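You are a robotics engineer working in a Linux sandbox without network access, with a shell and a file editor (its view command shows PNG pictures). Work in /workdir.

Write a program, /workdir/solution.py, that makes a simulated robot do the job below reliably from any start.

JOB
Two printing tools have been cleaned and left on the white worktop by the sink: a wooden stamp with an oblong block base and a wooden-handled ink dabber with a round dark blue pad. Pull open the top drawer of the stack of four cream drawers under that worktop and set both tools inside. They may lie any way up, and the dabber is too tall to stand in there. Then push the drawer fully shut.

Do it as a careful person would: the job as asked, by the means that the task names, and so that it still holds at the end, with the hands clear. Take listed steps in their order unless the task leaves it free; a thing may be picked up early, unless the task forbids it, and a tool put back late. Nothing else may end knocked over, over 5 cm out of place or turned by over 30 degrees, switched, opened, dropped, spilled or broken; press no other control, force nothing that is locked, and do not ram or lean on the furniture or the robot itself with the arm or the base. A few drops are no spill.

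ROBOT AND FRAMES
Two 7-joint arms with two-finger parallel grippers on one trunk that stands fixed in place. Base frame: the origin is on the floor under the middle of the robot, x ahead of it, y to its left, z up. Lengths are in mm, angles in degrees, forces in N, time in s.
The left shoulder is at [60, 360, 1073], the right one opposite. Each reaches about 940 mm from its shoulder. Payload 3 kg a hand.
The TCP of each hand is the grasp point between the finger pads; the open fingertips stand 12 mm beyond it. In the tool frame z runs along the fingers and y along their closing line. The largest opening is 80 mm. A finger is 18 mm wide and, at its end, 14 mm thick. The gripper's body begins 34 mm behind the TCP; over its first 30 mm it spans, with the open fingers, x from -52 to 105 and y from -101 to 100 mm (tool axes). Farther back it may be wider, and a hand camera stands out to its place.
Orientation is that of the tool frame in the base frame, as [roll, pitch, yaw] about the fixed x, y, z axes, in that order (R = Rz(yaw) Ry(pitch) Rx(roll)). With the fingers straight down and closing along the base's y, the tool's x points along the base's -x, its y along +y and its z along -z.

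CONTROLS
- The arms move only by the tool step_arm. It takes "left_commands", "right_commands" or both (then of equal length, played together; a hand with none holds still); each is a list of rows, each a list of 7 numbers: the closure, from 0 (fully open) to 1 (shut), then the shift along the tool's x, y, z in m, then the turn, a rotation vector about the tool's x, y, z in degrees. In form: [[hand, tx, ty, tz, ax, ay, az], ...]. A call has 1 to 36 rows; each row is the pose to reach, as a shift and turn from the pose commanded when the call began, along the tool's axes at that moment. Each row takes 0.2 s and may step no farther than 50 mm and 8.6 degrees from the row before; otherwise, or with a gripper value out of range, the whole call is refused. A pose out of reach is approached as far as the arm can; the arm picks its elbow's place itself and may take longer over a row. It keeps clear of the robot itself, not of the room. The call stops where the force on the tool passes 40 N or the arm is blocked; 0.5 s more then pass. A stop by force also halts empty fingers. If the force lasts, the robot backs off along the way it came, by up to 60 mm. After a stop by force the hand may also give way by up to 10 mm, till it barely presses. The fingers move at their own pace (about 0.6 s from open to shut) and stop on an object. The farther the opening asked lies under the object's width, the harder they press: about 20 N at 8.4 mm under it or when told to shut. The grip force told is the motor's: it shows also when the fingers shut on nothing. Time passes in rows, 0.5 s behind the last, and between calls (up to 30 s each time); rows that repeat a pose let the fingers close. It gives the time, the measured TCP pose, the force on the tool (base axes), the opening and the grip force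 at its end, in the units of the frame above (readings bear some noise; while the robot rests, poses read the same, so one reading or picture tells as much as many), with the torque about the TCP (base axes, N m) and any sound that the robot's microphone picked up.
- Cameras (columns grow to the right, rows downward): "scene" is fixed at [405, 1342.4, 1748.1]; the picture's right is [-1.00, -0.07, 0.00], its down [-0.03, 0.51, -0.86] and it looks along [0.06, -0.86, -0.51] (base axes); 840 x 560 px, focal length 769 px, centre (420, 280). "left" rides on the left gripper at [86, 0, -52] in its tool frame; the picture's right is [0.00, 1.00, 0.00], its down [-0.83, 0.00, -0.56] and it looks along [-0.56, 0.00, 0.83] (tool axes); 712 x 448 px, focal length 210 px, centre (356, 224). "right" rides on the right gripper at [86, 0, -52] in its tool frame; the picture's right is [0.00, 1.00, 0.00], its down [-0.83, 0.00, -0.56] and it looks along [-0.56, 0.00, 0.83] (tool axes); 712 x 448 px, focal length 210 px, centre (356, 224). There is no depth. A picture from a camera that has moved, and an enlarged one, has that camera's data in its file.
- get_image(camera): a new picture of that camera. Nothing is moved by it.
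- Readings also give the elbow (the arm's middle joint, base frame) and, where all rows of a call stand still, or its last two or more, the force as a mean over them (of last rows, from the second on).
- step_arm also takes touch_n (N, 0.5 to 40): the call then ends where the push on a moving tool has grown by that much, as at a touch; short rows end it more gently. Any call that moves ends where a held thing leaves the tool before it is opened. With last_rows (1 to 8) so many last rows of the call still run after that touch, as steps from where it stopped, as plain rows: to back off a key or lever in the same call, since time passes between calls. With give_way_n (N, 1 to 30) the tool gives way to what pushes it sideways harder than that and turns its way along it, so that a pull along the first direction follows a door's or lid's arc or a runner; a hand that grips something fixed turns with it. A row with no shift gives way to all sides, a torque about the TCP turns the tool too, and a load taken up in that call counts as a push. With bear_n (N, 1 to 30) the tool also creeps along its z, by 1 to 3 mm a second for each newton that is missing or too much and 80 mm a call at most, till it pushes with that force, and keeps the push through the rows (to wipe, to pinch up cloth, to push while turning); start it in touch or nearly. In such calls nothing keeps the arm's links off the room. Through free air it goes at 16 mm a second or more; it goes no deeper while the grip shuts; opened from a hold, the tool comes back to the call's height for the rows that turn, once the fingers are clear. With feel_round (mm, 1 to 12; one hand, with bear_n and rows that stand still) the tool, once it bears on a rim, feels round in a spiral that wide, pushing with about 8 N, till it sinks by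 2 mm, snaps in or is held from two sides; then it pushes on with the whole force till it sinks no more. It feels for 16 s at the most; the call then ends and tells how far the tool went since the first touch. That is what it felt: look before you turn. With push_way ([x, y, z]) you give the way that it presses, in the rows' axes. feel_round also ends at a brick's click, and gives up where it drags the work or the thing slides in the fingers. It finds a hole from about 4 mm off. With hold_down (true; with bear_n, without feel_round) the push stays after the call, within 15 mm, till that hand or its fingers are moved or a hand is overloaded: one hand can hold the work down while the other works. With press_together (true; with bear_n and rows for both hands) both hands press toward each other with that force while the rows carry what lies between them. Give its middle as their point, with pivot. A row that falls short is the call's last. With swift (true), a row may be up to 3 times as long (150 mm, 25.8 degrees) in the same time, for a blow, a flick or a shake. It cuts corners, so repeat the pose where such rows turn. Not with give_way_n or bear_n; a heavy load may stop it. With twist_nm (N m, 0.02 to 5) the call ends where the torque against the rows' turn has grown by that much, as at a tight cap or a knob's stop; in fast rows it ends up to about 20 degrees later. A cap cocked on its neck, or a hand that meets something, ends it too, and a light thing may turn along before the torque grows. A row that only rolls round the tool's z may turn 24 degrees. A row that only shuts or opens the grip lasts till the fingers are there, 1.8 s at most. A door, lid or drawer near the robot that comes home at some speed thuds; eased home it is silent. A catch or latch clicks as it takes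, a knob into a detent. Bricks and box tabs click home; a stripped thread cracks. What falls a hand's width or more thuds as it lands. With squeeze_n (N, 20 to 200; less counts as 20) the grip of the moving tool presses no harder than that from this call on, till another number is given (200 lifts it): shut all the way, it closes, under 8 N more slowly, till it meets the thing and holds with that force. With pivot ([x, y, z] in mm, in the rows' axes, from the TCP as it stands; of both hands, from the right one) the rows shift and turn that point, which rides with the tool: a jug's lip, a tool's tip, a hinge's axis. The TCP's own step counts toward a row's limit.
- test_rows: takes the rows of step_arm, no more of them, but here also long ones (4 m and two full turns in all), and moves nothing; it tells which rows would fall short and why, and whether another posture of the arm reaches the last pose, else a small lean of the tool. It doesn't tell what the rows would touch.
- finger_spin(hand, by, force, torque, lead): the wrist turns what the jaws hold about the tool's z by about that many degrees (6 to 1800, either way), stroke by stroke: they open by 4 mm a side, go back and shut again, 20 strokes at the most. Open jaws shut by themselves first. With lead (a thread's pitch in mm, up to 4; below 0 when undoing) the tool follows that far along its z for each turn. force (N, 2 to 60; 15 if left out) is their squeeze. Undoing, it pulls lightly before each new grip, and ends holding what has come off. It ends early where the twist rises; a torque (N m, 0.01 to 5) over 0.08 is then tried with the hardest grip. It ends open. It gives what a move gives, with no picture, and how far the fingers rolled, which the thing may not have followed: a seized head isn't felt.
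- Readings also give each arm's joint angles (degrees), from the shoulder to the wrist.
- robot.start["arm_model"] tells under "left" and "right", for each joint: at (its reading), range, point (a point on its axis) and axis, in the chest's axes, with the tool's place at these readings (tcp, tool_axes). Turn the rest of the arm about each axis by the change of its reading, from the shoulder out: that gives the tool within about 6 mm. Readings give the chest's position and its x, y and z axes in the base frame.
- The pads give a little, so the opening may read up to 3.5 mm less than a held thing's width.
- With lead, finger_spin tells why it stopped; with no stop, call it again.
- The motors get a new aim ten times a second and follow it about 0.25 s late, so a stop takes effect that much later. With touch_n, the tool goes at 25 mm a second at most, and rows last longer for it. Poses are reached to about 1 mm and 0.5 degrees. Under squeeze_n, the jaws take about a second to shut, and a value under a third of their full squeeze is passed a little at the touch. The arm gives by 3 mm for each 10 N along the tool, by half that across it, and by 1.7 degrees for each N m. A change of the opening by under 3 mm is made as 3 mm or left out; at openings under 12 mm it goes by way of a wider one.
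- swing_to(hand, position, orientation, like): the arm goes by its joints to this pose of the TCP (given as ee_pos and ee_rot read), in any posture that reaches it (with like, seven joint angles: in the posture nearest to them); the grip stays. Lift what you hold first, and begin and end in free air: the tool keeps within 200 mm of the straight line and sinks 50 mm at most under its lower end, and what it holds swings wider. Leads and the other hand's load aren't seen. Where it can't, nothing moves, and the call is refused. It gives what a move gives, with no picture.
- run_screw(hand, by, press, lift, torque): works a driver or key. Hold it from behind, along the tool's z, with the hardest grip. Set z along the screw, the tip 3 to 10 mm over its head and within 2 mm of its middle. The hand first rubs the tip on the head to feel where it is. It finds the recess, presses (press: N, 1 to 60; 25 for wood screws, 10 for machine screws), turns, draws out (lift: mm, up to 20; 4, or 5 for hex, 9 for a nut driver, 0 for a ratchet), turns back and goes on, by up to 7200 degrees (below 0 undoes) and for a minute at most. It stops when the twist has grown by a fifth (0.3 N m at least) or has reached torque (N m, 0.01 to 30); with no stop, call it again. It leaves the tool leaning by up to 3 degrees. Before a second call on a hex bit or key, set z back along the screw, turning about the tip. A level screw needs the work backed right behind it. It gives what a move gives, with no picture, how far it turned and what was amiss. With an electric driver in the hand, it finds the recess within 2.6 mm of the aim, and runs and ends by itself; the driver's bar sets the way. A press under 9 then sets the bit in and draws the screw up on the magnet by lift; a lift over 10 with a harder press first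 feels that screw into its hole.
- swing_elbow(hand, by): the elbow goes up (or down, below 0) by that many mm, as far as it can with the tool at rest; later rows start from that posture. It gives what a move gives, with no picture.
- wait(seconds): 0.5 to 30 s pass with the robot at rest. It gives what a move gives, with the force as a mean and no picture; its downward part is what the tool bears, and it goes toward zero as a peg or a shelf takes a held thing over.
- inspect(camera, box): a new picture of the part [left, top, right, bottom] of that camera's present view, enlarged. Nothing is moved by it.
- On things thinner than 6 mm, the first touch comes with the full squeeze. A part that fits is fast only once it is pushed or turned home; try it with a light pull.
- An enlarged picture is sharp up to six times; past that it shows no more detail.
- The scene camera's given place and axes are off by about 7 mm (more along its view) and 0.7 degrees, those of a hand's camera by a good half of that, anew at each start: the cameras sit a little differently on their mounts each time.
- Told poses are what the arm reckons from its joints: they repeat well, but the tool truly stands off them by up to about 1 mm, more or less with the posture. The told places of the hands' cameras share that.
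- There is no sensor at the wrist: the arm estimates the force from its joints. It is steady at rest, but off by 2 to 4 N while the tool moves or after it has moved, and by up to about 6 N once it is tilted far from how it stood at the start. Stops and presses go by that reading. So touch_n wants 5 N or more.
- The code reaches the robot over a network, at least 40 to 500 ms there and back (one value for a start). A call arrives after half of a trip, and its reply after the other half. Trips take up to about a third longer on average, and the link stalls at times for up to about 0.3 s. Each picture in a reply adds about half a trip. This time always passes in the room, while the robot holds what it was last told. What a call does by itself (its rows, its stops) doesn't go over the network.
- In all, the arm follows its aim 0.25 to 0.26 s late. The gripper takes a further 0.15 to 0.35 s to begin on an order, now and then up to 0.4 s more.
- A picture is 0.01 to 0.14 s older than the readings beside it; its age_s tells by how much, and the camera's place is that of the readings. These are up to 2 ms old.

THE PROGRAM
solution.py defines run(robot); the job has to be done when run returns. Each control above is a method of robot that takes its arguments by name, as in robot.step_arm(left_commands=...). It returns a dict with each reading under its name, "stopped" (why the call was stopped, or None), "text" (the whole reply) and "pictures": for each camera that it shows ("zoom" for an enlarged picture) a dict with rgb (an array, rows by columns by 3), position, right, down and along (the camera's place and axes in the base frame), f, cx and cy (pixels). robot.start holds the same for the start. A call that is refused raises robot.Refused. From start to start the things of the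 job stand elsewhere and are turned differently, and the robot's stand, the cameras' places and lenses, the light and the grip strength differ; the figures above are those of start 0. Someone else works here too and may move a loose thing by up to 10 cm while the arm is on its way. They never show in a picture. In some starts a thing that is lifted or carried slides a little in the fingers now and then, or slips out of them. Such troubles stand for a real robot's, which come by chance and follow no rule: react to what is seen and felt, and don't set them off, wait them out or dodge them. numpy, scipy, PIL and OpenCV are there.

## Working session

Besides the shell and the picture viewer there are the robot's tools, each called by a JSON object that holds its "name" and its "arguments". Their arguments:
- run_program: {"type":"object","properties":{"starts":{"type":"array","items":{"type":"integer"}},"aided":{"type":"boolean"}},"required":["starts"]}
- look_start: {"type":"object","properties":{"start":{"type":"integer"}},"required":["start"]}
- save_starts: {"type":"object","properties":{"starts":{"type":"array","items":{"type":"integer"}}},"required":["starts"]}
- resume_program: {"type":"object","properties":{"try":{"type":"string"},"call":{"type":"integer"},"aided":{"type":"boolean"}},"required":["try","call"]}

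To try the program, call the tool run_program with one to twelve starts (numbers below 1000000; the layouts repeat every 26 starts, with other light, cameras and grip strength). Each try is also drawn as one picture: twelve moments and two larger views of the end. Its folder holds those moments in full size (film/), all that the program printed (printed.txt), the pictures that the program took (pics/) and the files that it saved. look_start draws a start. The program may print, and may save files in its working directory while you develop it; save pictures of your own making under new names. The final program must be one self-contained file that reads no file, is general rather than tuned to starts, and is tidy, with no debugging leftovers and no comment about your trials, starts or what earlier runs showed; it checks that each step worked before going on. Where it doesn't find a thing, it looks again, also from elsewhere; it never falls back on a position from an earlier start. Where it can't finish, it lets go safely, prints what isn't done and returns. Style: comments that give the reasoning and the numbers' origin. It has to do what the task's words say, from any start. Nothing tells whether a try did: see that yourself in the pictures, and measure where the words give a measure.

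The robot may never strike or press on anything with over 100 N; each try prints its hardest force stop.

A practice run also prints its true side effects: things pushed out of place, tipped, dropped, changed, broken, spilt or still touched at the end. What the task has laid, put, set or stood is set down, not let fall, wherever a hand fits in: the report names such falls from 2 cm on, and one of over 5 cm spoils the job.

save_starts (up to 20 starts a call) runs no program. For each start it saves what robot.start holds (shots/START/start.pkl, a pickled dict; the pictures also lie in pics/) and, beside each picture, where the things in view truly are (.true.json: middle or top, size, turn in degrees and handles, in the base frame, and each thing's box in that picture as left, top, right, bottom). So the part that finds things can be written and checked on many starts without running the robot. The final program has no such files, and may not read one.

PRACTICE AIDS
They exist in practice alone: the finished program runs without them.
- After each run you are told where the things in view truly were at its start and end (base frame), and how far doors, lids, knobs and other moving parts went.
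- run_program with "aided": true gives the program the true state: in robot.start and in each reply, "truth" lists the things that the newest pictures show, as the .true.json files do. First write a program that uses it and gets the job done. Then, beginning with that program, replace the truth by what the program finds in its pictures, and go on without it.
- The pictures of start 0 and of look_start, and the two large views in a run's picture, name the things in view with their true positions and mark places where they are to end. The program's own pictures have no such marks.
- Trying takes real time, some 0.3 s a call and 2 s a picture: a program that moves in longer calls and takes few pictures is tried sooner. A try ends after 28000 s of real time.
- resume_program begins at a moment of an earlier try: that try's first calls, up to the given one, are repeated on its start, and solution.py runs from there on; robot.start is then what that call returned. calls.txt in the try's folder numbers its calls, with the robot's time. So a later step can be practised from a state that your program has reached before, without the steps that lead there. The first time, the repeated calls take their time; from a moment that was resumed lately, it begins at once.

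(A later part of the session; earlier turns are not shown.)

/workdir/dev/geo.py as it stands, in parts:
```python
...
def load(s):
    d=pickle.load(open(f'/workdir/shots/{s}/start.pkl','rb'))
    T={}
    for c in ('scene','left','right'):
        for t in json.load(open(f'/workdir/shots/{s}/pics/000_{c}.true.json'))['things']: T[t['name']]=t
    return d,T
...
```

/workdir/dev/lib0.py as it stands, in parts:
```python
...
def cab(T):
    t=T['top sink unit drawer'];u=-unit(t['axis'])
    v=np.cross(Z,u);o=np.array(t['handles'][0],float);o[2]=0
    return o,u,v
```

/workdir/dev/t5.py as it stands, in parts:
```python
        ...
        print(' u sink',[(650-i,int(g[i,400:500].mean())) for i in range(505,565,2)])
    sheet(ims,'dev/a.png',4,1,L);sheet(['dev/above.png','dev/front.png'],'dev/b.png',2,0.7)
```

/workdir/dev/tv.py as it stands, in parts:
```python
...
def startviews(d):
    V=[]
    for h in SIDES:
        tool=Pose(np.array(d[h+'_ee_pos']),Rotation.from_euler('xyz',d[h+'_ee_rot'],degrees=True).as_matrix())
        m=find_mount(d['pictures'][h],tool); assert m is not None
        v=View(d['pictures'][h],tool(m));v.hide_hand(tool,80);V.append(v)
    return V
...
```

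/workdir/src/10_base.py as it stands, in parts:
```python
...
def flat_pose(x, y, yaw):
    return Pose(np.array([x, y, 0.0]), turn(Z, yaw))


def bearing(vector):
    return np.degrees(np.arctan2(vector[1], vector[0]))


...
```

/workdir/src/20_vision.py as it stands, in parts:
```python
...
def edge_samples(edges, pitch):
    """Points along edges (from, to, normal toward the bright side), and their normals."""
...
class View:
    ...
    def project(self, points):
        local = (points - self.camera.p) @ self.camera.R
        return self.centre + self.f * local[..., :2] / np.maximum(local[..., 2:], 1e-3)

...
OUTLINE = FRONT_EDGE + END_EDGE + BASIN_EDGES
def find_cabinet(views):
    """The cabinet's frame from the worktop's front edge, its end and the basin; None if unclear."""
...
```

```bash
cd /workdir; cat src/20_vision.py; cat dev/tv.py
```

```text
# ----------------------------------------------------------------------------------- seeing

# A hand camera's nominal place, and the tip edge and outer edge of each black pad on the side
# that faces it, with the fingers open (tool frame; means over many pictures).
CAMERA_MOUNT = np.array([86.5, 0.0, -51.7])
PAD_EDGES = [((9, 39 * s, 9.5), (9, 49.5 * s, 9.5), (0, 0, 1)) for s in (-1, 1)] + \
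            [((9, 49.5 * s, 9.5), (9, 49.5 * s, -5.5), (0, s, 0)) for s in (-1, 1)]


def edge_samples(edges, pitch):
    """Points along edges (from, to, normal toward the bright side), and their normals."""
    points, normals = [], []
    for a, b, normal in edges:
        a, b = np.array(a, float), np.array(b, float)
        count = int(np.linalg.norm(b - a) / pitch)
        points += [a + (b - a) * (k + 0.5) / count for k in range(count)]
        normals += [normal] * count
    return np.array(points), np.array(normals, float)


class View:
    """A picture with its camera. Pixels are array indices; `seen` is 0 where the hand hides the room."""

    def __init__(self, picture, position=None):
        self.rgb = np.asarray(picture["rgb"], np.float32)
        axes = np.column_stack([picture["right"], picture["down"], picture["along"]])
        self.camera = Pose(np.array(picture["position"] if position is None else position, float), axes)
        self.f, self.centre = picture["f"], np.array([picture["cx"], picture["cy"]]) - 0.5
        self.seen = np.ones(self.rgb.shape[:2], np.float32)
        # Logarithms turn light and colour cast into offsets. In blue, white stands out best
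        # from the cream fronts and the brown floor.
        self.log = np.log(cv2.GaussianBlur(self.rgb, (0, 0), 0.7) + 10)
        self.blue = np.ascontiguousarray(self.log[..., 2])

    def project(self, points):
        local = (points - self.camera.p) @ self.camera.R
        return self.centre + self.f * local[..., :2] / np.maximum(local[..., 2:], 1e-3)

    def on_level(self, pixels, z):
        """Where the pixels' rays meet a level plane (far away where they don't)."""
        flat = (pixels - self.centre) / self.f
        rays = np.concatenate([flat, np.ones_like(flat[..., :1])], -1) @ self.camera.R.T
        return self.camera.p + rays * (z - self.camera.p[2]) / np.minimum(rays[..., 2:], -1e-3)

    def sample(self, image, points):
        pixels = self.project(points)
        return map_coordinates(image, [pixels[..., 1], pixels[..., 0]], order=1)

    def contrast(self, points, across):
        """How much brighter it is at points + across than at points - across: -1 to 1, 0 if unseen."""
        ends = np.stack([points + across, points - across])
        bright, dark = self.sample(self.blue, ends)
        return np.tanh(2 * (bright - dark)) * (self.sample(self.seen, ends).min(0) > 0.99)

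    def hide_hand(self, tool, gap):
        """Blank out the gripper's body and fingers, each with some mm to spare."""
        parts = [grid((-25, 25), (-105, 105), (-55, -31))]
        for s in (-1, 1):
            pad = grid((-11, 11), s * (gap / 2 + np.array([-3, 17])), (-8, 13))
            root = grid((-13, 13), s * (gap / 2 + np.array([6, 32])), (-34,))
            parts += [pad, np.vstack([root, grid((-11, 11), s * (gap / 2 + np.array([4, 18])), (-6,))])]
        for part in parts:
            cv2.fillConvexPoly(self.seen, cv2.convexHull(self.project(tool(part)).astype(np.int32)), 0)


def find_mount(picture, tool):
    """Where the hand's camera really sits (tool frame), by the open pads in its picture; None if unclear.

    The mount is off by about 3 mm each way, a third of a pad's width. Matching the pads takes
    that error out right where it matters, at the fingertips."""
    view = View(picture, tool(CAMERA_MOUNT))
    points, normals = edge_samples(PAD_EDGES, 1.5)
    offset = np.zeros(3)
    for step, count, reach in ((1.5, 8, 1.3), (0.5, 4, 0.8), (0.15, 4, 0.6)):
        tries = offset + step * grid(*[np.arange(-count, count + 1)] * 3)
        scores = view.contrast(tool(points - tries[:, None]), reach * normals @ tool.R.T).mean(1)
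        offset = tries[scores.argmax()]
    return CAMERA_MOUNT + offset if scores.max() > 0.5 else None


def outline_scores(views, edges, places, yaw, reach):
    """Summed contrast along level edges of the cabinet, for each place (x, y) of its origin."""
    points, normals = edge_samples(edges, 20)
    outer = (points[:, 0] == TOP_FRONT) | (points[:, 1] == TOP_END)
    rotation = turn(Z, yaw)
    points, normals = points @ rotation.T + np.insert(places, 2, 0, axis=-1)[..., None, :], normals @ rotation.T
    total = 0
    for view in views:
        # Seen from outside, the slab's white side shows too, and its lower edge is the outline.
        facing = outer & (((points - view.camera.p) * normals).sum(-1) > 0)
        total = total + view.contrast(points - facing[..., None] * (TOP_Z - TOP_UNDER_Z) * Z, reach * normals).sum(-1)
    return total


FRONT_EDGE = [((TOP_FRONT, TOP_END, TOP_Z), (TOP_FRONT, BASIN_Y[1], TOP_Z), X)]
END_EDGE = [((TOP_FRONT, TOP_END, TOP_Z), (TOP_BACK, TOP_END, TOP_Z), Y)]
BASIN_EDGES = [((BASIN_X[0], BASIN_Y[0] + 40, TOP_Z), (BASIN_X[0], BASIN_Y[1] - 40, TOP_Z), -X)] + \
              [((BASIN_X[0] + 40, y, TOP_Z), (BASIN_X[1] - 40, y, TOP_Z), n) for y, n in zip(BASIN_Y, (-Y, Y))]
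OUTLINE = FRONT_EDGE + END_EDGE + BASIN_EDGES


def find_cabinet(views):
    """The cabinet's frame from the worktop's front edge, its end and the basin; None if unclear."""
    # Long edges ahead of the robot are candidates for the front; the rest of the outline
    # settles which one it is and where along it the drawers are.
    endless = [((TOP_FRONT, -900, TOP_Z), (TOP_FRONT, 900, TOP_Z), X)]
    distances, yaws = np.arange(200, 900, 6.0), np.arange(-90, 90, 1.0)
    lines = np.array([outline_scores(views, endless, np.outer(distances, turn(Z, yaw)[:2, 0]), yaw, 6) for yaw in yaws])
    found = []
    for _ in range(6):
        i, j = np.unravel_index(lines.argmax(), lines.shape)
        lines[max(i - 4, 0):i + 5, max(j - 3, 0):j + 4] = -np.inf
        places = flat_pose(0, 0, yaws[i])(grid([distances[j]], np.arange(-800, 800, 5), [0]))[:, :2]
        best = [*places[outline_scores(views, OUTLINE, places, yaws[i], 8).argmax()], yaws[i]]
        for reach in (6, 3):
            best, score = climb(lambda c: outline_scores(views, OUTLINE, c[:2], c[2], reach), best, (3, 3, 0.4), 3)
        found.append((score, tuple(best)))
    best = np.array(max(found)[1])
    front, rest = (outline_scores(views, e, best[:2], best[2], 6) for e in (FRONT_EDGE, END_EDGE + BASIN_EDGES))
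    # A clear edge scores nearly 1 for each 20 mm, so this asks for some 30 cm of each kind.
    return flat_pose(*best) if min(front, rest) > 15 else None


def lathe(*profile):
    """Points round a turned part, from its (height, radius) pairs."""
    angles = np.radians(np.arange(0, 360, 22.5))
    return np.array([(r * np.cos(a), r * np.sin(a), z) for z, r in profile for a in angles])


WOOD, BLUE = 1, 2

# The tools, measured in close-ups, standing on z = 0. parts: convex pieces with their colours.
# rests: the turns from upright in which one can lie still. balls: (x, y, z, radius) that fill it.
# hold: the height at which the handle is gripped, and its thickness there.
Shape = namedtuple("Shape", "name parts rests balls hold thick")
DABBER = Shape("ink dabber",
               [(lathe((0, 21), (10, 24), (22, 12)), BLUE), (lathe((22, 9), (70, 9)), WOOD),
                (lathe((70, 9), (84, 13.5), (95, 6)), WOOD)],
               [np.eye(3), turn(Y, 98)],
               np.array([(x, y, 10, 10) for x, y in ((14, 0), (-14, 0), (0, 14), (0, -14))]
                        + [(0, 0, z, 10) for z in (30, 45, 60)] + [(0, 0, 82, 13.5)], float),
               58, 18)
STAMP = Shape("stamp",
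              [(grid((-32, 32), (-16, 16), (2, 20)), WOOD), (lathe((20, 8), (44, 7)), WOOD),
               (lathe((44, 7), (59, 12.5), (70, 6)), WOOD)],
              [np.eye(3), turn(X, 93), turn(Y, 90), turn(Y, 116.6)],
              np.array([(x, y, 10, 10) for x in (-24, 0, 24) for y in (-8, 8)]
                       + [(0, 0, 35, 9), (0, 0, 58, 12.5)], float),
              58, 25)


def corners(shape):
    return np.vstack([points for points, _ in shape.parts])


def resting(shape, rotation, x, y, level):
    """The pose of a tool so turned, on a level, with the middle of its axis over (x, y)."""
    points = corners(shape)
    middle = rotation[:, 2] * points[:, 2].max() / 2
    return Pose(np.array([x - middle[0], y - middle[1], level - (points @ rotation[2]).min()]), rotation)


def colour_maps(view, white_points):
    """How wooden and how dark blue each pixel is (0 to 1), against the white at those points."""
    seen = white_points[view.sample(view.seen, white_points) > 0.99]
    white = [np.median(view.sample(view.log[..., c], seen) if len(seen) > 20 else view.log[..., c]) for c in range(3)]
    red, green, blue = np.moveaxis(view.log - np.float32(white), -1, 0)
    warm = red - blue

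    def ramp(value, low, high):
        return np.clip((value - low) / (high - low), 0, 1)

    # In these logarithms the wood has red 0.9 over blue, with green about half way between;
    # the red bottle's green is as low as its blue. The pad is dark with blue 0.4 over red.
    wood = ramp(warm, 0.3, 0.6) * ramp((green - blue) / np.maximum(warm, 0.1), 0.15, 0.3)
    return wood * view.seen, ramp(-warm, 0.05, 0.2) * ramp(-green, 0.5, 0.9) * view.seen


class Patch:
    """The colour maps of a view round one place, at about a pixel per mm, to lay silhouettes on."""
    SIZE = 260

    def __init__(self, view, maps, place):
        self.view, self.middle = view, view.project(place)
        self.zoom = np.linalg.norm(place - view.camera.p) / view.f * (unit(place - view.camera.p) @ view.camera.R[:, 2]) ** 1.5
        warp = np.column_stack([np.eye(2) * self.zoom, self.SIZE / 2 - self.middle * self.zoom])
        self.seen, self.wood, self.blue = (cv2.warpAffine(m, warp, (self.SIZE, self.SIZE)) for m in (view.seen, *maps))
        self.gain = {WOOD: 2 * self.wood - self.seen, BLUE: 2 * self.blue - self.seen}

    def draw(self, shape, pose):
        labels = np.zeros((self.SIZE, self.SIZE), np.uint8)
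        parts = [(pose(points), colour) for points, colour in shape.parts]
        for points, colour in sorted(parts, key=lambda part: -np.linalg.norm(part[0].mean(0) - self.view.camera.p)):
            pixels = np.clip((self.view.project(points) - self.middle) * self.zoom + self.SIZE / 2, -1e4, 1e4)
            cv2.fillConvexPoly(labels, cv2.convexHull((pixels * 16).astype(np.int32)), colour, shift=4)
        return labels

    def score(self, shape, pose):
        labels = self.draw(shape, pose)
        return sum(float(gain[labels == colour].sum()) for colour, gain in self.gain.items())

    def overlap(self, shape, pose):
        """Pixels that agree, and pixels that either the silhouette or the colours close round it claim."""
        labels = self.draw(shape, pose)
        rim = (cv2.dilate(labels, np.ones((17, 17))) > 0) & (labels == 0)
        agree = self.wood[labels == WOOD].sum() + self.blue[labels == BLUE].sum()
        return np.array([agree, self.seen[labels > 0].sum() + (self.wood + self.blue)[rim].sum()])


# A level on which a tool may be: its height, and its x and y ranges in the cabinet's frame.
Surface = namedtuple("Surface", "z x y")
WORKTOP = Surface(TOP_Z, (TOP_FRONT, TOP_BACK), (TOP_END, BASIN_Y[0]))
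Sighting = namedtuple("Sighting", "shape pose upright level match")


def covers(surface, points, spare=0):
    return ((points[..., 0] > surface.x[0] - spare) & (points[..., 0] < surface.x[1] + spare)
            & (points[..., 1] > surface.y[0] - spare) & (points[..., 1] < surface.y[1] + spare))


def find_tool(shape, views, cabinet, surface):
    """The best fit of a tool's silhouette, in any way that it can rest, to the wood seen on a surface."""
    whites = cabinet(grid(np.linspace(*surface.x, 16), np.linspace(*surface.y, 16), [surface.z]))
    maps = [colour_maps(view, whites) for view in views]
    places = []
    for view, (wood, blue) in zip(views, maps):
        count, labels, stats, middles = cv2.connectedComponentsWithStats((wood + blue > 0.6).astype(np.uint8))
        for k in range(1, count):
            place = view.on_level(middles[k], surface.z + 25)
            area = stats[k, cv2.CC_STAT_AREA] * ((place - view.camera.p) @ view.camera.R[:, 2] / view.f) ** 2
            # A tool shows 1000 to 3000 square mm; parts of it may be hidden, or both may overlap.
            if (300 < area < 20000 and covers(surface, cabinet.inverse()(place), 40)
                    and wood[labels == k].mean() > 0.2 and all(np.linalg.norm(place - p) > 25 for p in places)):
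                places.append(place)
    best = None
    for place in places:
        patches = [Patch(view, m, place) for view, m in zip(views, maps) if (place - view.camera.p) @ view.camera.R[:, 2] > 50]
        for rest in shape.rests:
            upright = rest[2, 2] > 0.99

            def posed(c):
                return resting(shape, turn(Z, c[2]) @ rest, c[0], c[1], surface.z)

            def score(c):
                return sum(patch.score(shape, posed(c)) for patch in patches)

            yaws = range(0, 360, 30) if not upright else range(0, 180, 45) if shape is STAMP else [0]
            spin = 15 * (len(yaws) > 1)
            rough = [climb(score, (*place[:2], yaw), (16, 16, 0), 1) for yaw in yaws]
            fits = [climb(score, c, (6, 6, spin), 4) for c, _ in sorted(rough, key=lambda r: -r[1])[:2]]
            pose = posed(max(fits, key=lambda fit: fit[1])[0])
            agree, claimed = sum(patch.overlap(shape, pose) for patch in patches)
            # The added area keeps a tool that is mostly hidden from matching on a few pixels.
            match = agree / (claimed + 100)
            if covers(surface, cabinet.inverse()(pose(30 * Z)), 10) and (best is None or match > best.match):
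                best = Sighting(shape, pose, upright, surface.z, match)
    return best if best and best.match > 0.55 else None


import sys,time; sys.path.insert(0,'dev')
import geo
exec(open('src/10_base.py').read()+open('src/20_vision.py').read())
np.set_printoptions(precision=1,suppress=True,linewidth=200)
def startviews(d):
    V=[]
    for h in SIDES:
        tool=Pose(np.array(d[h+'_ee_pos']),Rotation.from_euler('xyz',d[h+'_ee_rot'],degrees=True).as_matrix())
        m=find_mount(d['pictures'][h],tool); assert m is not None
        v=View(d['pictures'][h],tool(m));v.hide_hand(tool,80);V.append(v)
    return V
if __name__=='__main__':
  E=[]
  for s in map(int,sys.argv[1:]):
    d,T=geo.load(s);o,u,v=geo.cab(T);t=time.time()
    V=startviews(d);t1=time.time();C=find_cabinet(V);t2=time.time()
    if C is None: print(s,'NO CABINET');continue
    tr=flat_pose(o[0],o[1],bearing(u));e=tr.inverse()@C
    out=f'{s} cab {e.p[:2]} {bearing(e.R[:,0]):.2f} sc {[round(float(outline_scores(V,x,C.p[:2],bearing(C.R[:,0]),6))) for x in (FRONT_EDGE,END_EDGE,BASIN_EDGES)]}'
    E.append([*e.p[:2],bearing(e.R[:,0])])
    for sh,n in ((DABBER,'ink dabber'),(STAMP,'thank you stamp')):
        f=find_tool(sh,V,C,WORKTOP)
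        out+=f' | {sh.name} '+('NONE' if f is None else f'{f.pose.p[:2]-T[n]["centre"][:2]} up {f.upright} m {f.match:.2f}'+(f' yaw {wrapped(2*(bearing(f.pose.R[:,0])-T[n]["yaw"]))/2:.0f}' if sh is STAMP else ''))
    print(out,f't {t1-t:.1f} {t2-t1:.1f} {time.time()-t2:.1f}',flush=True)
  print(np.round(np.mean(E,0),2).tolist(),np.round(np.std(E,0),2).tolist())
```

```bash
cd /workdir; cat dev/lib0.py; cat dev/e1.py; cat dev/geo.py; cat summ.py
```

```text
import numpy as np, cv2, pickle
from scipy.spatial.transform import Rotation as Rot
Z=np.array([0,0,1.])
def unit(a): a=np.asarray(a,float); return a/np.linalg.norm(a)
def rotm(axis,deg): return Rot.from_rotvec(unit(axis)*np.radians(deg)).as_matrix()
def frame(z,xhint):
    z=unit(z); x=unit(xhint-z*(np.dot(xhint,z))); return np.column_stack([x,np.cross(z,x),z])
class Kin:
    def __init__(s,start,side):
        m=start['arm_model'][side]; c=np.array(start['chest position'])
        s.at=np.array(m['at']); s.lo,s.hi=np.array(m['range']).T
        s.pt=np.array(m['point'])+c; s.ax=np.array([unit(a) for a in m['axis']])
        s.tcp=np.array(m['tcp'])+c; s.R=np.array(m['tool_axes']).T
        s.K=np.array([[[0,-a[2],a[1]],[a[2],0,-a[0]],[-a[1],a[0],0]] for a in s.ax]); s.K2=s.K@s.K
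    def fk(s,q):
        R=np.eye(3);t=np.zeros(3);P=[];A=[]
        for i in range(7):
            P.append(R@s.pt[i]+t);A.append(R@s.ax[i])
            a=np.radians(q[i]-s.at[i]);Ri=np.eye(3)+np.sin(a)*s.K[i]+(1-np.cos(a))*s.K2[i]
            t=t+R@(s.pt[i]-Ri@s.pt[i]);R=R@Ri
        return R@s.tcp+t,R@s.R,np.array(P),np.array(A)
    def ik(s,p,R,q,n=80,margin=5):
        q=np.array(q,float)
        for _ in range(n):
            p0,R0,P,A=s.fk(q)
            e=np.r_[(p-p0)/300,Rot.from_matrix(R@R0.T).as_rotvec()]
            if np.abs(e).max()<2e-3: return q
            J=np.vstack([np.cross(A,p0-P).T/300,A.T])
            d=np.degrees(J.T@np.linalg.solve(J@J.T+0.003*np.eye(6),e))
            q=np.clip(q+d*min(1,20/np.abs(d).max()),s.lo+margin,s.hi-margin)
        return None
class Bot:
    def __init__(s,robot):
        s.r=robot; s.last=robot.start; s.grip={'left':0.,'right':0.}; s.n=0; s.cmd={h:s.pose(h) for h in s.grip}
    def pose(s,h):
        return np.array(s.last[h+'_ee_pos'],float),Rot.from_euler('xyz',s.last[h+'_ee_rot'],degrees=True).as_matrix()
    def show(s,h,tag=''):
        l=s.last; print(tag,h,l['time_s'],l[h+'_ee_pos'],'F',l[h+'_force'],'gap',l[h+'_finger_gap'],'q',[int(x) for x in l[h+'_joint angles']])
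    def notes(s):
        for l in s.last['text'].split('\n'):
            if not l.startswith(('left_','right_','time_s','chest','stops so far')) and l.strip(): print('    NOTE',l)
    def rows(s,h,way,step=40,ang=7):
        p,R=s.cmd[h];out=[]
        for p1,R1 in way:
            rv=Rot.from_matrix(R.T@R1).as_rotvec()
            n=int(max(1,np.ceil(max(np.linalg.norm(p1-p)/step,np.degrees(np.linalg.norm(rv))/ang))))
            for k in range(1,n+1): out.append((p+(p1-p)*k/n,R@Rot.from_rotvec(rv*k/n).as_matrix()))
            p,R=p1,R1
        return out
    def enc(s,h,poses):
        p,R=s.cmd[h]
        return [[s.grip[h],*(R.T@(a-p)/1000).tolist(),*Rot.from_matrix(R.T@b).as_rotvec(degrees=True).tolist()] for a,b in poses]
    def move(s,h,way,step=40,ang=7,tag='',**kw):
        poses=s.rows(h,way,step,ang); s.fail=False
        for i in range(0,len(poses),36):
            s.last=s.r.step_arm(**{h+'_commands':s.enc(h,poses[i:i+36])},**kw)
            s.cmd[h]=poses[i:i+36][-1]
            s.notes()
            if s.last['stopped'] or np.linalg.norm(s.pose(h)[0]-s.cmd[h][0])>15: s.cmd[h]=s.pose(h); s.fail=True; break
        s.show(h,tag); return s.last
    def setgrip(s,h,g,**kw):
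        s.grip[h]=g; s.last=s.r.step_arm(**{h+'_commands':[[g,0,0,0,0,0,0]]*3},**kw); s.show(h,'grip')
    def swing(s,h,p,R,like=None):
        kw={} if like is None else {'like':[float(x) for x in like]}
        s.last=s.r.swing_to(hand=h,position=[float(x) for x in p],orientation=Rot.from_matrix(R).as_euler('xyz',degrees=True).tolist(),**kw); s.show(h,'swing'); s.cmd[h]=(np.array(p,float),R)
    def pic(s,c,name=None):
        r=s.r.get_image(camera=c); p=r['pictures'][c]
        if name: pickle.dump(p,open(name+'.pkl','wb'))
        return p
def truth(d):
    return {t['name']:t for t in d['truth']}
def cab(T):
    t=T['top sink unit drawer'];u=-unit(t['axis'])
    v=np.cross(Z,u);o=np.array(t['handles'][0],float);o[2]=0
    return o,u,v
def run(robot):
    b=Bot(robot);T=truth(robot.start);o,u,v=cab(T);h='left'
    H=o+805*Z+45*v
    def Rh(th,psi=5):
        dz=np.cos(np.radians(th))*u-np.sin(np.radians(th))*Z
        return frame(np.cos(np.radians(psi))*dz+np.sin(np.radians(psi))*v,v)
    b.move('right',[(o+250*u-250*v+1280*Z,frame(-Z,-u+v))],tag='park')
    pre=H-60*u+30*v
    q=Kin(robot.start,h).ik(pre+100*Z+80*v,Rh(15),[66,55,8,88,-130,46,60]);print(q); assert q is not None
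    b.swing(h,pre+100*Z+80*v,Rh(15),q)
    b.move(h,[(pre+80*v,Rh(15)),(pre,Rh(15))],tag='pre')
    if b.fail: return
    b.setgrip(h,0.5)
    b.move(h,[(H,Rh(15))],tag='in',touch_n=10)
    if b.fail: return
    b.setgrip(h,1,squeeze_n=40)
    for d in range(25,260,25):
        r=b.move(h,[(H-d*u,Rh(min(15+d*0.5,40)))],tag=f'pull{d}',touch_n=15)
        if b.fail: break
    b.pic('scene','open_s')
import pickle,json,numpy as np,cv2
def load(s):
    d=pickle.load(open(f'/workdir/shots/{s}/start.pkl','rb'))
    T={}
    for c in ('scene','left','right'):
        for t in json.load(open(f'/workdir/shots/{s}/pics/000_{c}.true.json'))['things']: T[t['name']]=t
    return d,T
def cab(T):
    t=T['top sink unit drawer'];u=-np.array(t['axis'],float);u/=np.linalg.norm(u)
    v=np.cross([0,0,1],u);o=np.array(t['handles'][0],float);o[2]=0
    return o,u,v
def proj(p,P):
    d=np.asarray(P,float)-p['position'];z=d@p['along']
    z=np.where(z>1,z,np.nan)
    return np.stack([p['cx']+p['f']*(d@p['right'])/z,p['cy']+p['f']*(d@p['down'])/z],-1)
def rect(p,o,a,b,ar,br,res,grid=50):
    A=np.arange(ar[0],ar[1],res*np.sign(ar[1]-ar[0]));B=np.arange(br[0],br[1],res*np.sign(br[1]-br[0]))
    P=o+A[None,:,None]*a+B[:,None,None]*b
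    q=np.nan_to_num(proj(p,P),nan=-10).astype(np.float32)-0.5
    im=cv2.remap(np.ascontiguousarray(p['rgb'][...,::-1]),q[...,0],q[...,1],cv2.INTER_CUBIC)
    if grid:
        ov=im.copy()
        for g in range(-2000,2000,grid):
            if min(ar)<=g<=max(ar):
                i=int(abs(g-ar[0])/res);cv2.line(ov,(i,0),(i,im.shape[0]),(0,255,0),1)
                if g%(2*grid)==0: cv2.putText(im,str(g),(i+1,12),0,0.4,(255,0,0),1);cv2.putText(ov,str(g),(i+1,12),0,0.4,(255,0,0),1)
            if min(br)<=g<=max(br):
                i=int(abs(g-br[0])/res);cv2.line(ov,(0,i),(im.shape[1],i),(0,255,0),1)
                cv2.putText(im,str(g),(1,i-1),0,0.4,(255,0,0),1);cv2.putText(ov,str(g),(1,i-1),0,0.4,(255,0,0),1)
        im=cv2.addWeighted(im,0.8,ov,0.2,0)
    return im
import json,pickle,glob,os,sys
import numpy as np
for s in sorted(int(x) for x in os.listdir('shots')):
    d=pickle.load(open(f'shots/{s}/start.pkl','rb'))
    T={};seen={}
    for c in ('scene','left','right'):
        for t in json.load(open(f'shots/{s}/pics/000_{c}.true.json'))['things']:
            T[t['name']]=t; seen.setdefault(t['name'],'');seen[t['name']]+=c[0]
    o=f"{s:2d} "
    for n,t in sorted(T.items()):
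        if 'handles' in t: o+=f"{n[:8]} c{t['centre']} h{t['handles']} ax{t['axis']} {t['shut_open']} {t['now']} "
        else: o+=f"{n[:5]} {[int(v) for v in t['centre']]} {[int(v) for v in t['size']]} y{t['yaw']:.0f} t{t['tilt']} "
        o+=seen[n]+' | '
    print(o.replace('.0',''))
    print('      L',d['left_ee_pos'],d['left_ee_rot'],'R',d['right_ee_pos'],d['right_ee_rot'],'cam',d['pictures']['scene']['position'],d['pictures']['scene']['f'],d['pictures']['left']['f'], d['chest position'])
```

```bash
cd /workdir; python summ.py | grep -v '^      ' | head -26 | cut -c1-520; cat shots/0/pics/000_scene.true.json | head -80
```

```text
 0 ink d [872, -42, 957] [48, 48, 95] y164 t0 slr | thank [745, 106, 945] [64, 32, 70] y147 t0 slr | top sink c[788, 123, 788] h[[552, 123, 805]] ax[-1, 0, 0] [0, 455] 0 slr | 
 1 ink d [681, -89, 957] [48, 48, 95] y-79 t0 slr | thank [844, 80, 945] [64, 32, 70] y42 t0 slr | top sink c[838, 73, 788] h[[602, 73, 805]] ax[-1, 0, 0] [0, 455] 0 slr | 
 2 ink d [773, -297, 957] [48, 48, 95] y156 t0 slr | thank [684, -84, 945] [64, 32, 70] y62 t0 slr | top sink c[788, -77, 788] h[[552, -77, 805]] ax[-1, 0, 0] [0, 455] 0 slr | 
 3 ink d [597, -164, 957] [48, 48, 95] y40 t0 slr | thank [704, -17, 945] [64, 32, 70] y-53 t0 slr | top sink c[788, -77, 788] h[[552, -77, 805]] ax[-1, 0, 0] [0, 455] 0 slr | 
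 4 ink d [528, -138, 957] [48, 48, 95] y-156 t0 slr | plast [870, 150, 952] [71, 68, 83] y90 t0 slr | thank [531, 129, 945] [64, 32, 70] y54 t0 slr | top sink c[738, 73, 788] h[[502, 73, 805]] ax[-1, 0, 0] [0, 455] 0 slr | washi [1000, -80, 1022] [78, 50, 225] y-90 t0 slr | 
 5 ink d [672, -129, 957] [48, 48, 95] y97 t0 slr | thank [529, 116, 945] [64, 32, 70] y27 t0 slr | top sink c[738, -77, 788] h[[502, -77, 805]] ax[-1, 0, 0] [0, 455] 0 slr | 
 6 ink d [622, -207, 957] [48, 48, 95] y31 t0 slr | plast [960, 55, 952] [71, 68, 83] y90 t0 slr | thank [736, -80, 945] [64, 32, 70] y69 t0 slr | top sink c[738, 23, 788] h[[502, 23, 805]] ax[-1, 0, 0] [0, 455] 0 slr | 
 7 ink d [856, -144, 957] [48, 48, 95] y118 t0 slr | plast [1010, 85, 952] [71, 68, 83] y90 t0 slr | thank [809, -57, 945] [64, 32, 70] y153 t0 slr | top sink c[788, -27, 788] h[[552, -27, 805]] ax[-1, 0, 0] [0, 455] 0 slr | 
 8 ink d [693, -22, 957] [48, 48, 95] y65 t0 slr | thank [571, 182, 945] [64, 32, 70] y-138 t0 slr | top sink c[738, 23, 788] h[[502, 23, 805]] ax[-1, 0, 0] [0, 455] 0 slr | washi [1000, -130, 1022] [78, 50, 225] y-90 t0 slr | 
 9 ink d [818, -290, 957] [48, 48, 95] y-48 t0 slr | thank [708, 11, 945] [64, 32, 70] y-153 t0 slr | top sink c[738, -127, 788] h[[502, -127, 805]] ax[-1, 0, 0] [0, 455] 0 slr | 
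10 ink d [551, -93, 957] [48, 48, 95] y71 t0 slr | thank [529, -7, 945] [64, 32, 70] y57 t0 slr | top sink c[738, 73, 788] h[[502, 73, 805]] ax[-1, 0, 0] [0, 455] 0 slr | 
11 ink d [796, 11, 957] [48, 48, 95] y-126 t0 slr | thank [883, 39, 945] [64, 32, 70] y1 t0 slr | top sink c[788, -177, 788] h[[552, -177, 805]] ax[-1, 0, 0] [0, 455] 0 slr | 
12 ink d [673, -20, 957] [48, 48, 95] y-77 t0 slr | thank [583, 102, 945] [64, 32, 70] y81 t0 slr | top sink c[788, -27, 788] h[[552, -27, 805]] ax[-1, 0, 0] [0, 455] 0 slr | 
13 ink d [749, -170, 957] [48, 48, 95] y57 t0 slr | thank [859, 104, 945] [64, 32, 70] y-70 t0 slr | top sink c[738, -127, 788] h[[502, -127, 805]] ax[-1, 0, 0] [0, 455] 0 slr | 
14 ink d [681, -23, 957] [48, 48, 95] y-119 t0 slr | plast [960, 22, 952] [71, 68, 83] y90 t0 slr | thank [644, 149, 945] [64, 32, 70] y160 t0 slr | top sink c[738, 23, 788] h[[502, 23, 805]] ax[-1, 0, 0] [0, 455] 0 slr | washi [1000, -130, 1022] [78, 50, 225] y-90 t0 slr | 
15 ink d [596, -605, 957] [48, 48, 95] y-48 t0 slr | thank [578, -437, 945] [64, 32, 70] y-77 t0 slr | top sink c[503, -541, 788] h[[336, -374, 805]] ax[-0.71, 0.71, 0] [0, 455] 0 slr | washi [580, -835, 1022] [78, 50, 225] y-135 t0 slr | 
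16 ink d [795, -100, 957] [48, 48, 95] y-121 t0 slr | thank [816, 7, 945] [64, 32, 70] y-89 t0 slr | top sink c[788, -77, 788] h[[552, -77, 805]] ax[-1, 0, 0] [0, 455] 0 slr | 
17 ink d [748, -212, 957] [48, 48, 95] y-38 t0 slr | thank [724, 75, 945] [64, 32, 70] y-47 t0 slr | top sink c[839, -127, 788] h[[602, -127, 805]] ax[-1, 0, 0] [0, 455] 0 slr | 
18 ink d [445, -610, 957] [48, 48, 95] y-104 t0 slr | thank [599, -391, 945] [64, 32, 70] y-55 t0 slr | top sink c[538, -506, 788] h[[371, -339, 805]] ax[-0.71, 0.71, 0] [0, 455] 0 slr | 
19 ink d [651, -133, 957] [48, 48, 95] y-162 t0 slr | plast [854, 0, 952] [71, 68, 83] y90 t0 slr | thank [589, 104, 945] [64, 32, 70] y-156 t0 slr | top sink c[738, -77, 788] h[[502, -77, 805]] ax[-1, 0, 0] [0, 455] 0 slr | 
20 ink d [487, -363, 957] [48, 48, 95] y-177 t0 slr | plast [660, -589, 952] [71, 68, 83] y45 t0 slr | thank [605, -334, 945] [64, 32, 70] y150 t0 slr | top sink c[503, -541, 788] h[[336, -374, 805]] ax[-0.71, 0.71, 0] [0, 455] 0 slr | 
21 ink d [705, -31, 957] [48, 48, 95] y-58 t0 slr | thank [796, 33, 945] [64, 32, 70] y86 t0 slr | top sink c[838, -27, 788] h[[602, -27, 805]] ax[-1, 0, 0] [0, 455] 0 slr | 
22 ink d [620, -298, 957] [48, 48, 95] y-147 t0 slr | plast [940, 0, 952] [71, 68, 83] y90 t0 slr | thank [600, -110, 945] [64, 32, 70] y-154 t0 slr | top sink c[788, -77, 788] h[[552, -77, 805]] ax[-1, 0, 0] [0, 455] 0 slr | 
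23 ink d [765, -163, 957] [48, 48, 95] y42 t0 slr | thank [799, 147, 945] [64, 32, 70] y145 t0 slr | top sink c[839, -127, 788] h[[602, -127, 805]] ax[-1, 0, 0] [0, 455] 0 slr | 
24 ink d [709, -112, 957] [48, 48, 95] y68 t0 slr | thank [734, 90, 945] [64, 32, 70] y-152 t0 slr | top sink c[738, 23, 788] h[[502, 23, 805]] ax[-1, 0, 0] [0, 455] 0 slr | 
25 ink d [804, 95, 957] [48, 48, 95] y-144 t0 slr | thank [548, 289, 945] [64, 32, 70] y-64 t0 slr | top sink c[753, 362, 788] h[[586, 194, 805]] ax[-0.71, -0.71, 0] [0, 455] 0 slr | 
{"time_s": 0.0, "things": [{"name": "top sink unit drawer", "centre": [788.0, 123.0, 788.0], "handles": [[552.0, 123.0, 805.0]], "moves": "slides", "axis": [-1.0, 0.0, 0.0], "now": 0.0, "shut_open": [0.0, 455.0], "box": [372, 339, 389, 406]}, {"name": "thank you stamp", "centre": [745.0, 106.0, 945.0], "size": [64.0, 32.0, 70.0], "yaw": 147.0, "tilt": 0, "foot_top_z": [910.0, 980.0], "box": [265, 287, 300, 327]}, {"name": "ink dabber", "centre": [872.0, -42.0, 957.0], "size": [48.0, 48.0, 95.0], "yaw": 164.0, "tilt": 0, "foot_top_z": [910.0, 1005.0], "box": [226, 238, 249, 283]}]}
```

View /workdir/start0/pics/000_scene.png

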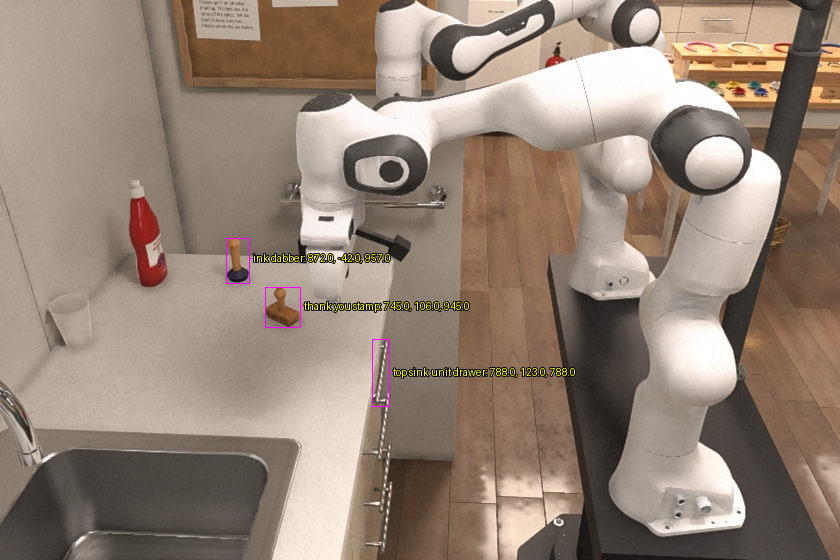

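```bash
cd /workdir; cat dev/sheet.py; cat > dev/tv2.py <<'E'
import sys; sys.path.insert(0,'dev')
from tv import *
ims=[]
for s in map(int,sys.argv[1:]):
    d,T=geo.load(s);o,u,v=geo.cab(T);V=startviews(d);tr=flat_pose(o[0],o[1],bearing(u));C=find_cabinet(V)
    row=[]
    for vw in V:
        im=np.ascontiguousarray(vw.rgb[...,::-1].astype(np.uint8))
        pts,_=edge_samples(OUTLINE,20)
        for P,c in ((tr,(0,255,0)),(C,(0,0,255))):
            if P is None: continue
            for x,y in vw.project(P(pts)):
                if abs(x)<2000 and abs(y)<2000: cv2.circle(im,(int(x),int(y)),1,c,-1)
        cv2.putText(im,str(s),(5,20),0,0.7,(255,0,0),2)
        row.append(im)
    ims.append(np.hstack(row))
cv2.imwrite('dev/a.png',np.vstack(ims))
E
python dev/tv2.py 12 19 1
```

```text
import sys,cv2,numpy as np
def sheet(paths,out,cols,scale=1.0,labels=None):
    ims=[]
    for i,p in enumerate(paths):
        im=cv2.imread(p) if isinstance(p,str) else p
        im=cv2.resize(im,None,fx=scale,fy=scale,interpolation=cv2.INTER_AREA if scale<1 else cv2.INTER_CUBIC)
        if labels: cv2.putText(im,str(labels[i]),(5,20),0,0.7,(0,255,255),2)
        ims.append(im)
    h=max(i.shape[0] for i in ims);w=max(i.shape[1] for i in ims)
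    rows=-(-len(ims)//cols)
    S=np.zeros((rows*h,cols*w,3),np.uint8)
    for k,im in enumerate(ims):
        r,c=divmod(k,cols);S[r*h:r*h+im.shape[0],c*w:c*w+im.shape[1]]=im
    cv2.imwrite(out,S)
```

View /workdir/dev/a.png

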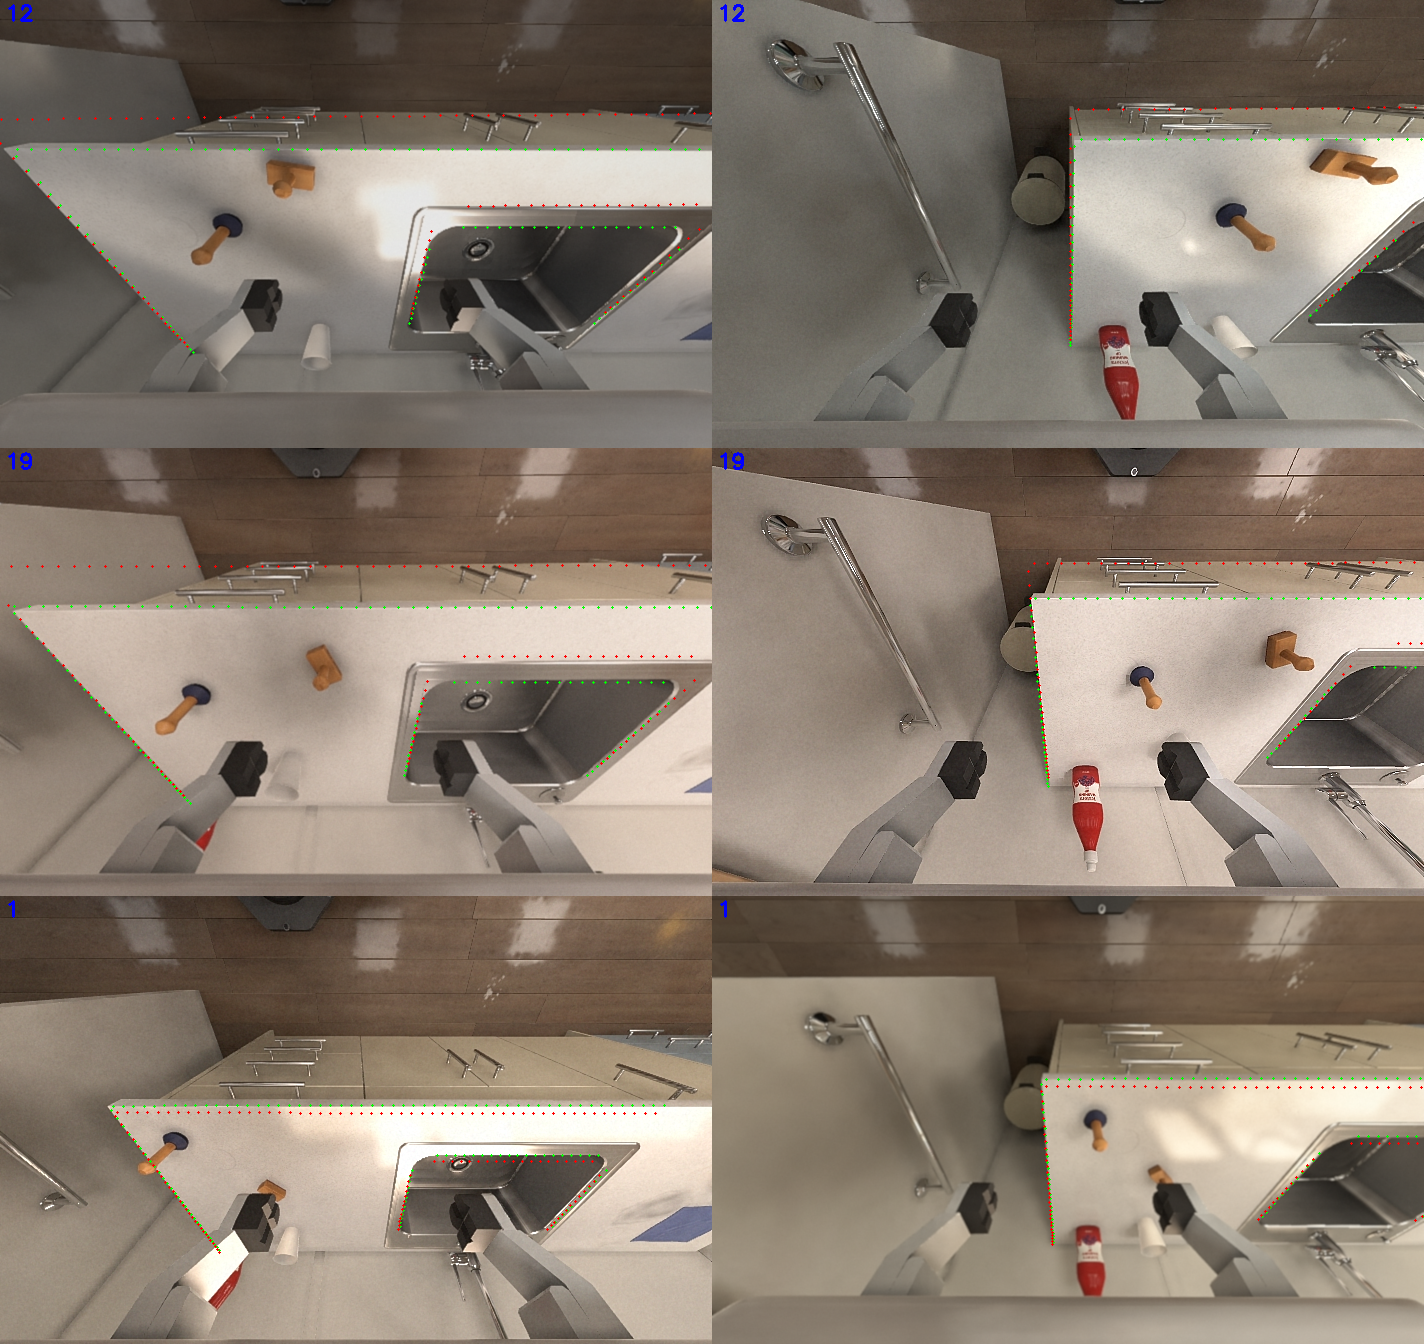

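```bash
cd /workdir; cat runs/007_start15/printed.txt | cut -c1-220; ls runs/007_start15 runs/007_start15/pics runs/007_start15/film; cat runs/007_start18/printed.txt | cut -c1-220 | tail -12
```

```text
    NOTE right joints allow a turn about the tool's z of: [80.0, -300.0]
park right 3.4 [336.2, -727.5, 1279.6] F [0.8, 1.5, 0.0] gap 79.9 q [-41, -16, -10, 105, -2, 91, 39]
[  61.64603199   27.63209497    1.83191889  119.13710656 -147.22868972
   45.84469281   69.98563902]
swing left 8.0 [403.1, -222.3, 904.9] F [-0.4, 1.2, 1.8] gap 79.9 q [59, 27, 3, 119, -147, 46, 69]
    NOTE left joints allow a turn about the tool's z of: [340.0, -80.0]
pre left 9.8 [346.7, -278.7, 804.4] F [1.4, 1.1, 1.1] gap 79.9 q [63, 44, 8, 108, -142, 55, 66]
grip left 11.9 [346.6, -278.7, 804.6] F [1.2, 0.6, 1.2] gap 40.0 q [63, 44, 8, 108, -142, 55, 67]
    NOTE left joints allow a turn about the tool's z of: [330.0, -80.0]
in left 15.5 [367.8, -341.8, 805.1] F [-0.6, 1.8, 1.7] gap 40.0 q [64, 52, 7, 92, -139, 49, 60]
grip left 17.6 [367.5, -341.9, 805.1] F [-0.5, 2.3, 2.2] gap 11.9 q [64, 52, 7, 92, -139, 49, 60]
    NOTE left joints allow a turn about the tool's z of: [360.0, -110.0]
pull25 left 19.6 [351.1, -325.5, 806.0] F [3.3, 1.1, 2.8] gap 11.9 q [61, 48, 9, 95, -129, 38, 50]
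    NOTE left joints allow a turn about the tool's z of: [250.0, -90.0]
pull50 left 21.5 [333.6, -307.8, 807.0] F [4.0, -3.3, 3.1] gap 11.9 q [59, 45, 10, 97, -112, 29, 34]
    NOTE left joints allow a turn about the tool's z of: [340.0, -120.0]
pull75 left 23.4 [316.2, -290.6, 806.9] F [4.5, -1.9, 5.4] gap 11.6 q [59, 42, 10, 102, -115, 30, 38]
    NOTE left joints allow a turn about the tool's z of: [340.0, -120.0]
    NOTE stopped in row 1 (left hand): the force on the tool changed by as much as was asked; the commanded pose now lies on the row's line, as far along as the tool got
pull100 left 25.0 [309.4, -283.7, 807.2] F [1.7, 0.0, 5.8] gap 11.6 q [60, 41, 11, 104, -115, 31, 39]
runs/007_start15:
calls.txt
film
film.png
open_s.pkl
pics
printed.txt
solution.py

runs/007_start15/film:
00_0s.png
01_0s.png
02_8s.png
03_8s.png
04_16s.png
05_16s.png
06_21s.png
07_21s.png
08_25s.png
09_25s.png
10_26s.png
11_26s.png

runs/007_start15/pics:
000_left.json
000_left.png
000_right.json
000_right.png
000_scene.json
000_scene.png
014_scene.json
014_scene.png
grip left 16.4 [402.4, -306.5, 804.4] F [-0.9, 2.0, 0.4] gap 11.8 q [61, 50, 6, 97, -144, 49, 65]
    NOTE left joints allow a turn about the tool's z of: [350.0, -110.0]
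pull25 left 18.1 [386.7, -291.0, 805.4] F [1.1, -1.4, 0.0] gap 11.8 q [59, 46, 7, 98, -134, 36, 55]
    NOTE left joints allow a turn about the tool's z of: [330.0, -120.0]
pull50 left 19.8 [368.9, -273.2, 806.3] F [1.2, -3.2, 1.4] gap 11.8 q [58, 43, 6, 100, -120, 25, 41]
    NOTE left joints allow a turn about the tool's z of: [330.0, -120.0]
pull75 left 21.5 [351.0, -255.1, 806.5] F [0.3, -1.6, 0.4] gap 11.8 q [58, 40, 7, 106, -122, 27, 44]
    NOTE left joints allow a turn about the tool's z of: [330.0, -120.0]
pull100 left 23.2 [333.7, -237.6, 806.3] F [1.7, -2.9, 2.4] gap 11.8 q [60, 37, 6, 110, -124, 28, 47]
    NOTE left joints allow a turn about the tool's z of: [330.0, -120.0]
    NOTE stopped in row 1 (left hand): the force on the tool changed by as much as was asked; the commanded pose now lies on the row's line, as far along as the tool got
pull125 left 24.5 [333.9, -237.8, 806.4] F [-0.5, 0.3, 4.5] gap 11.8 q [60, 37, 6, 110, -123, 28, 47]
```

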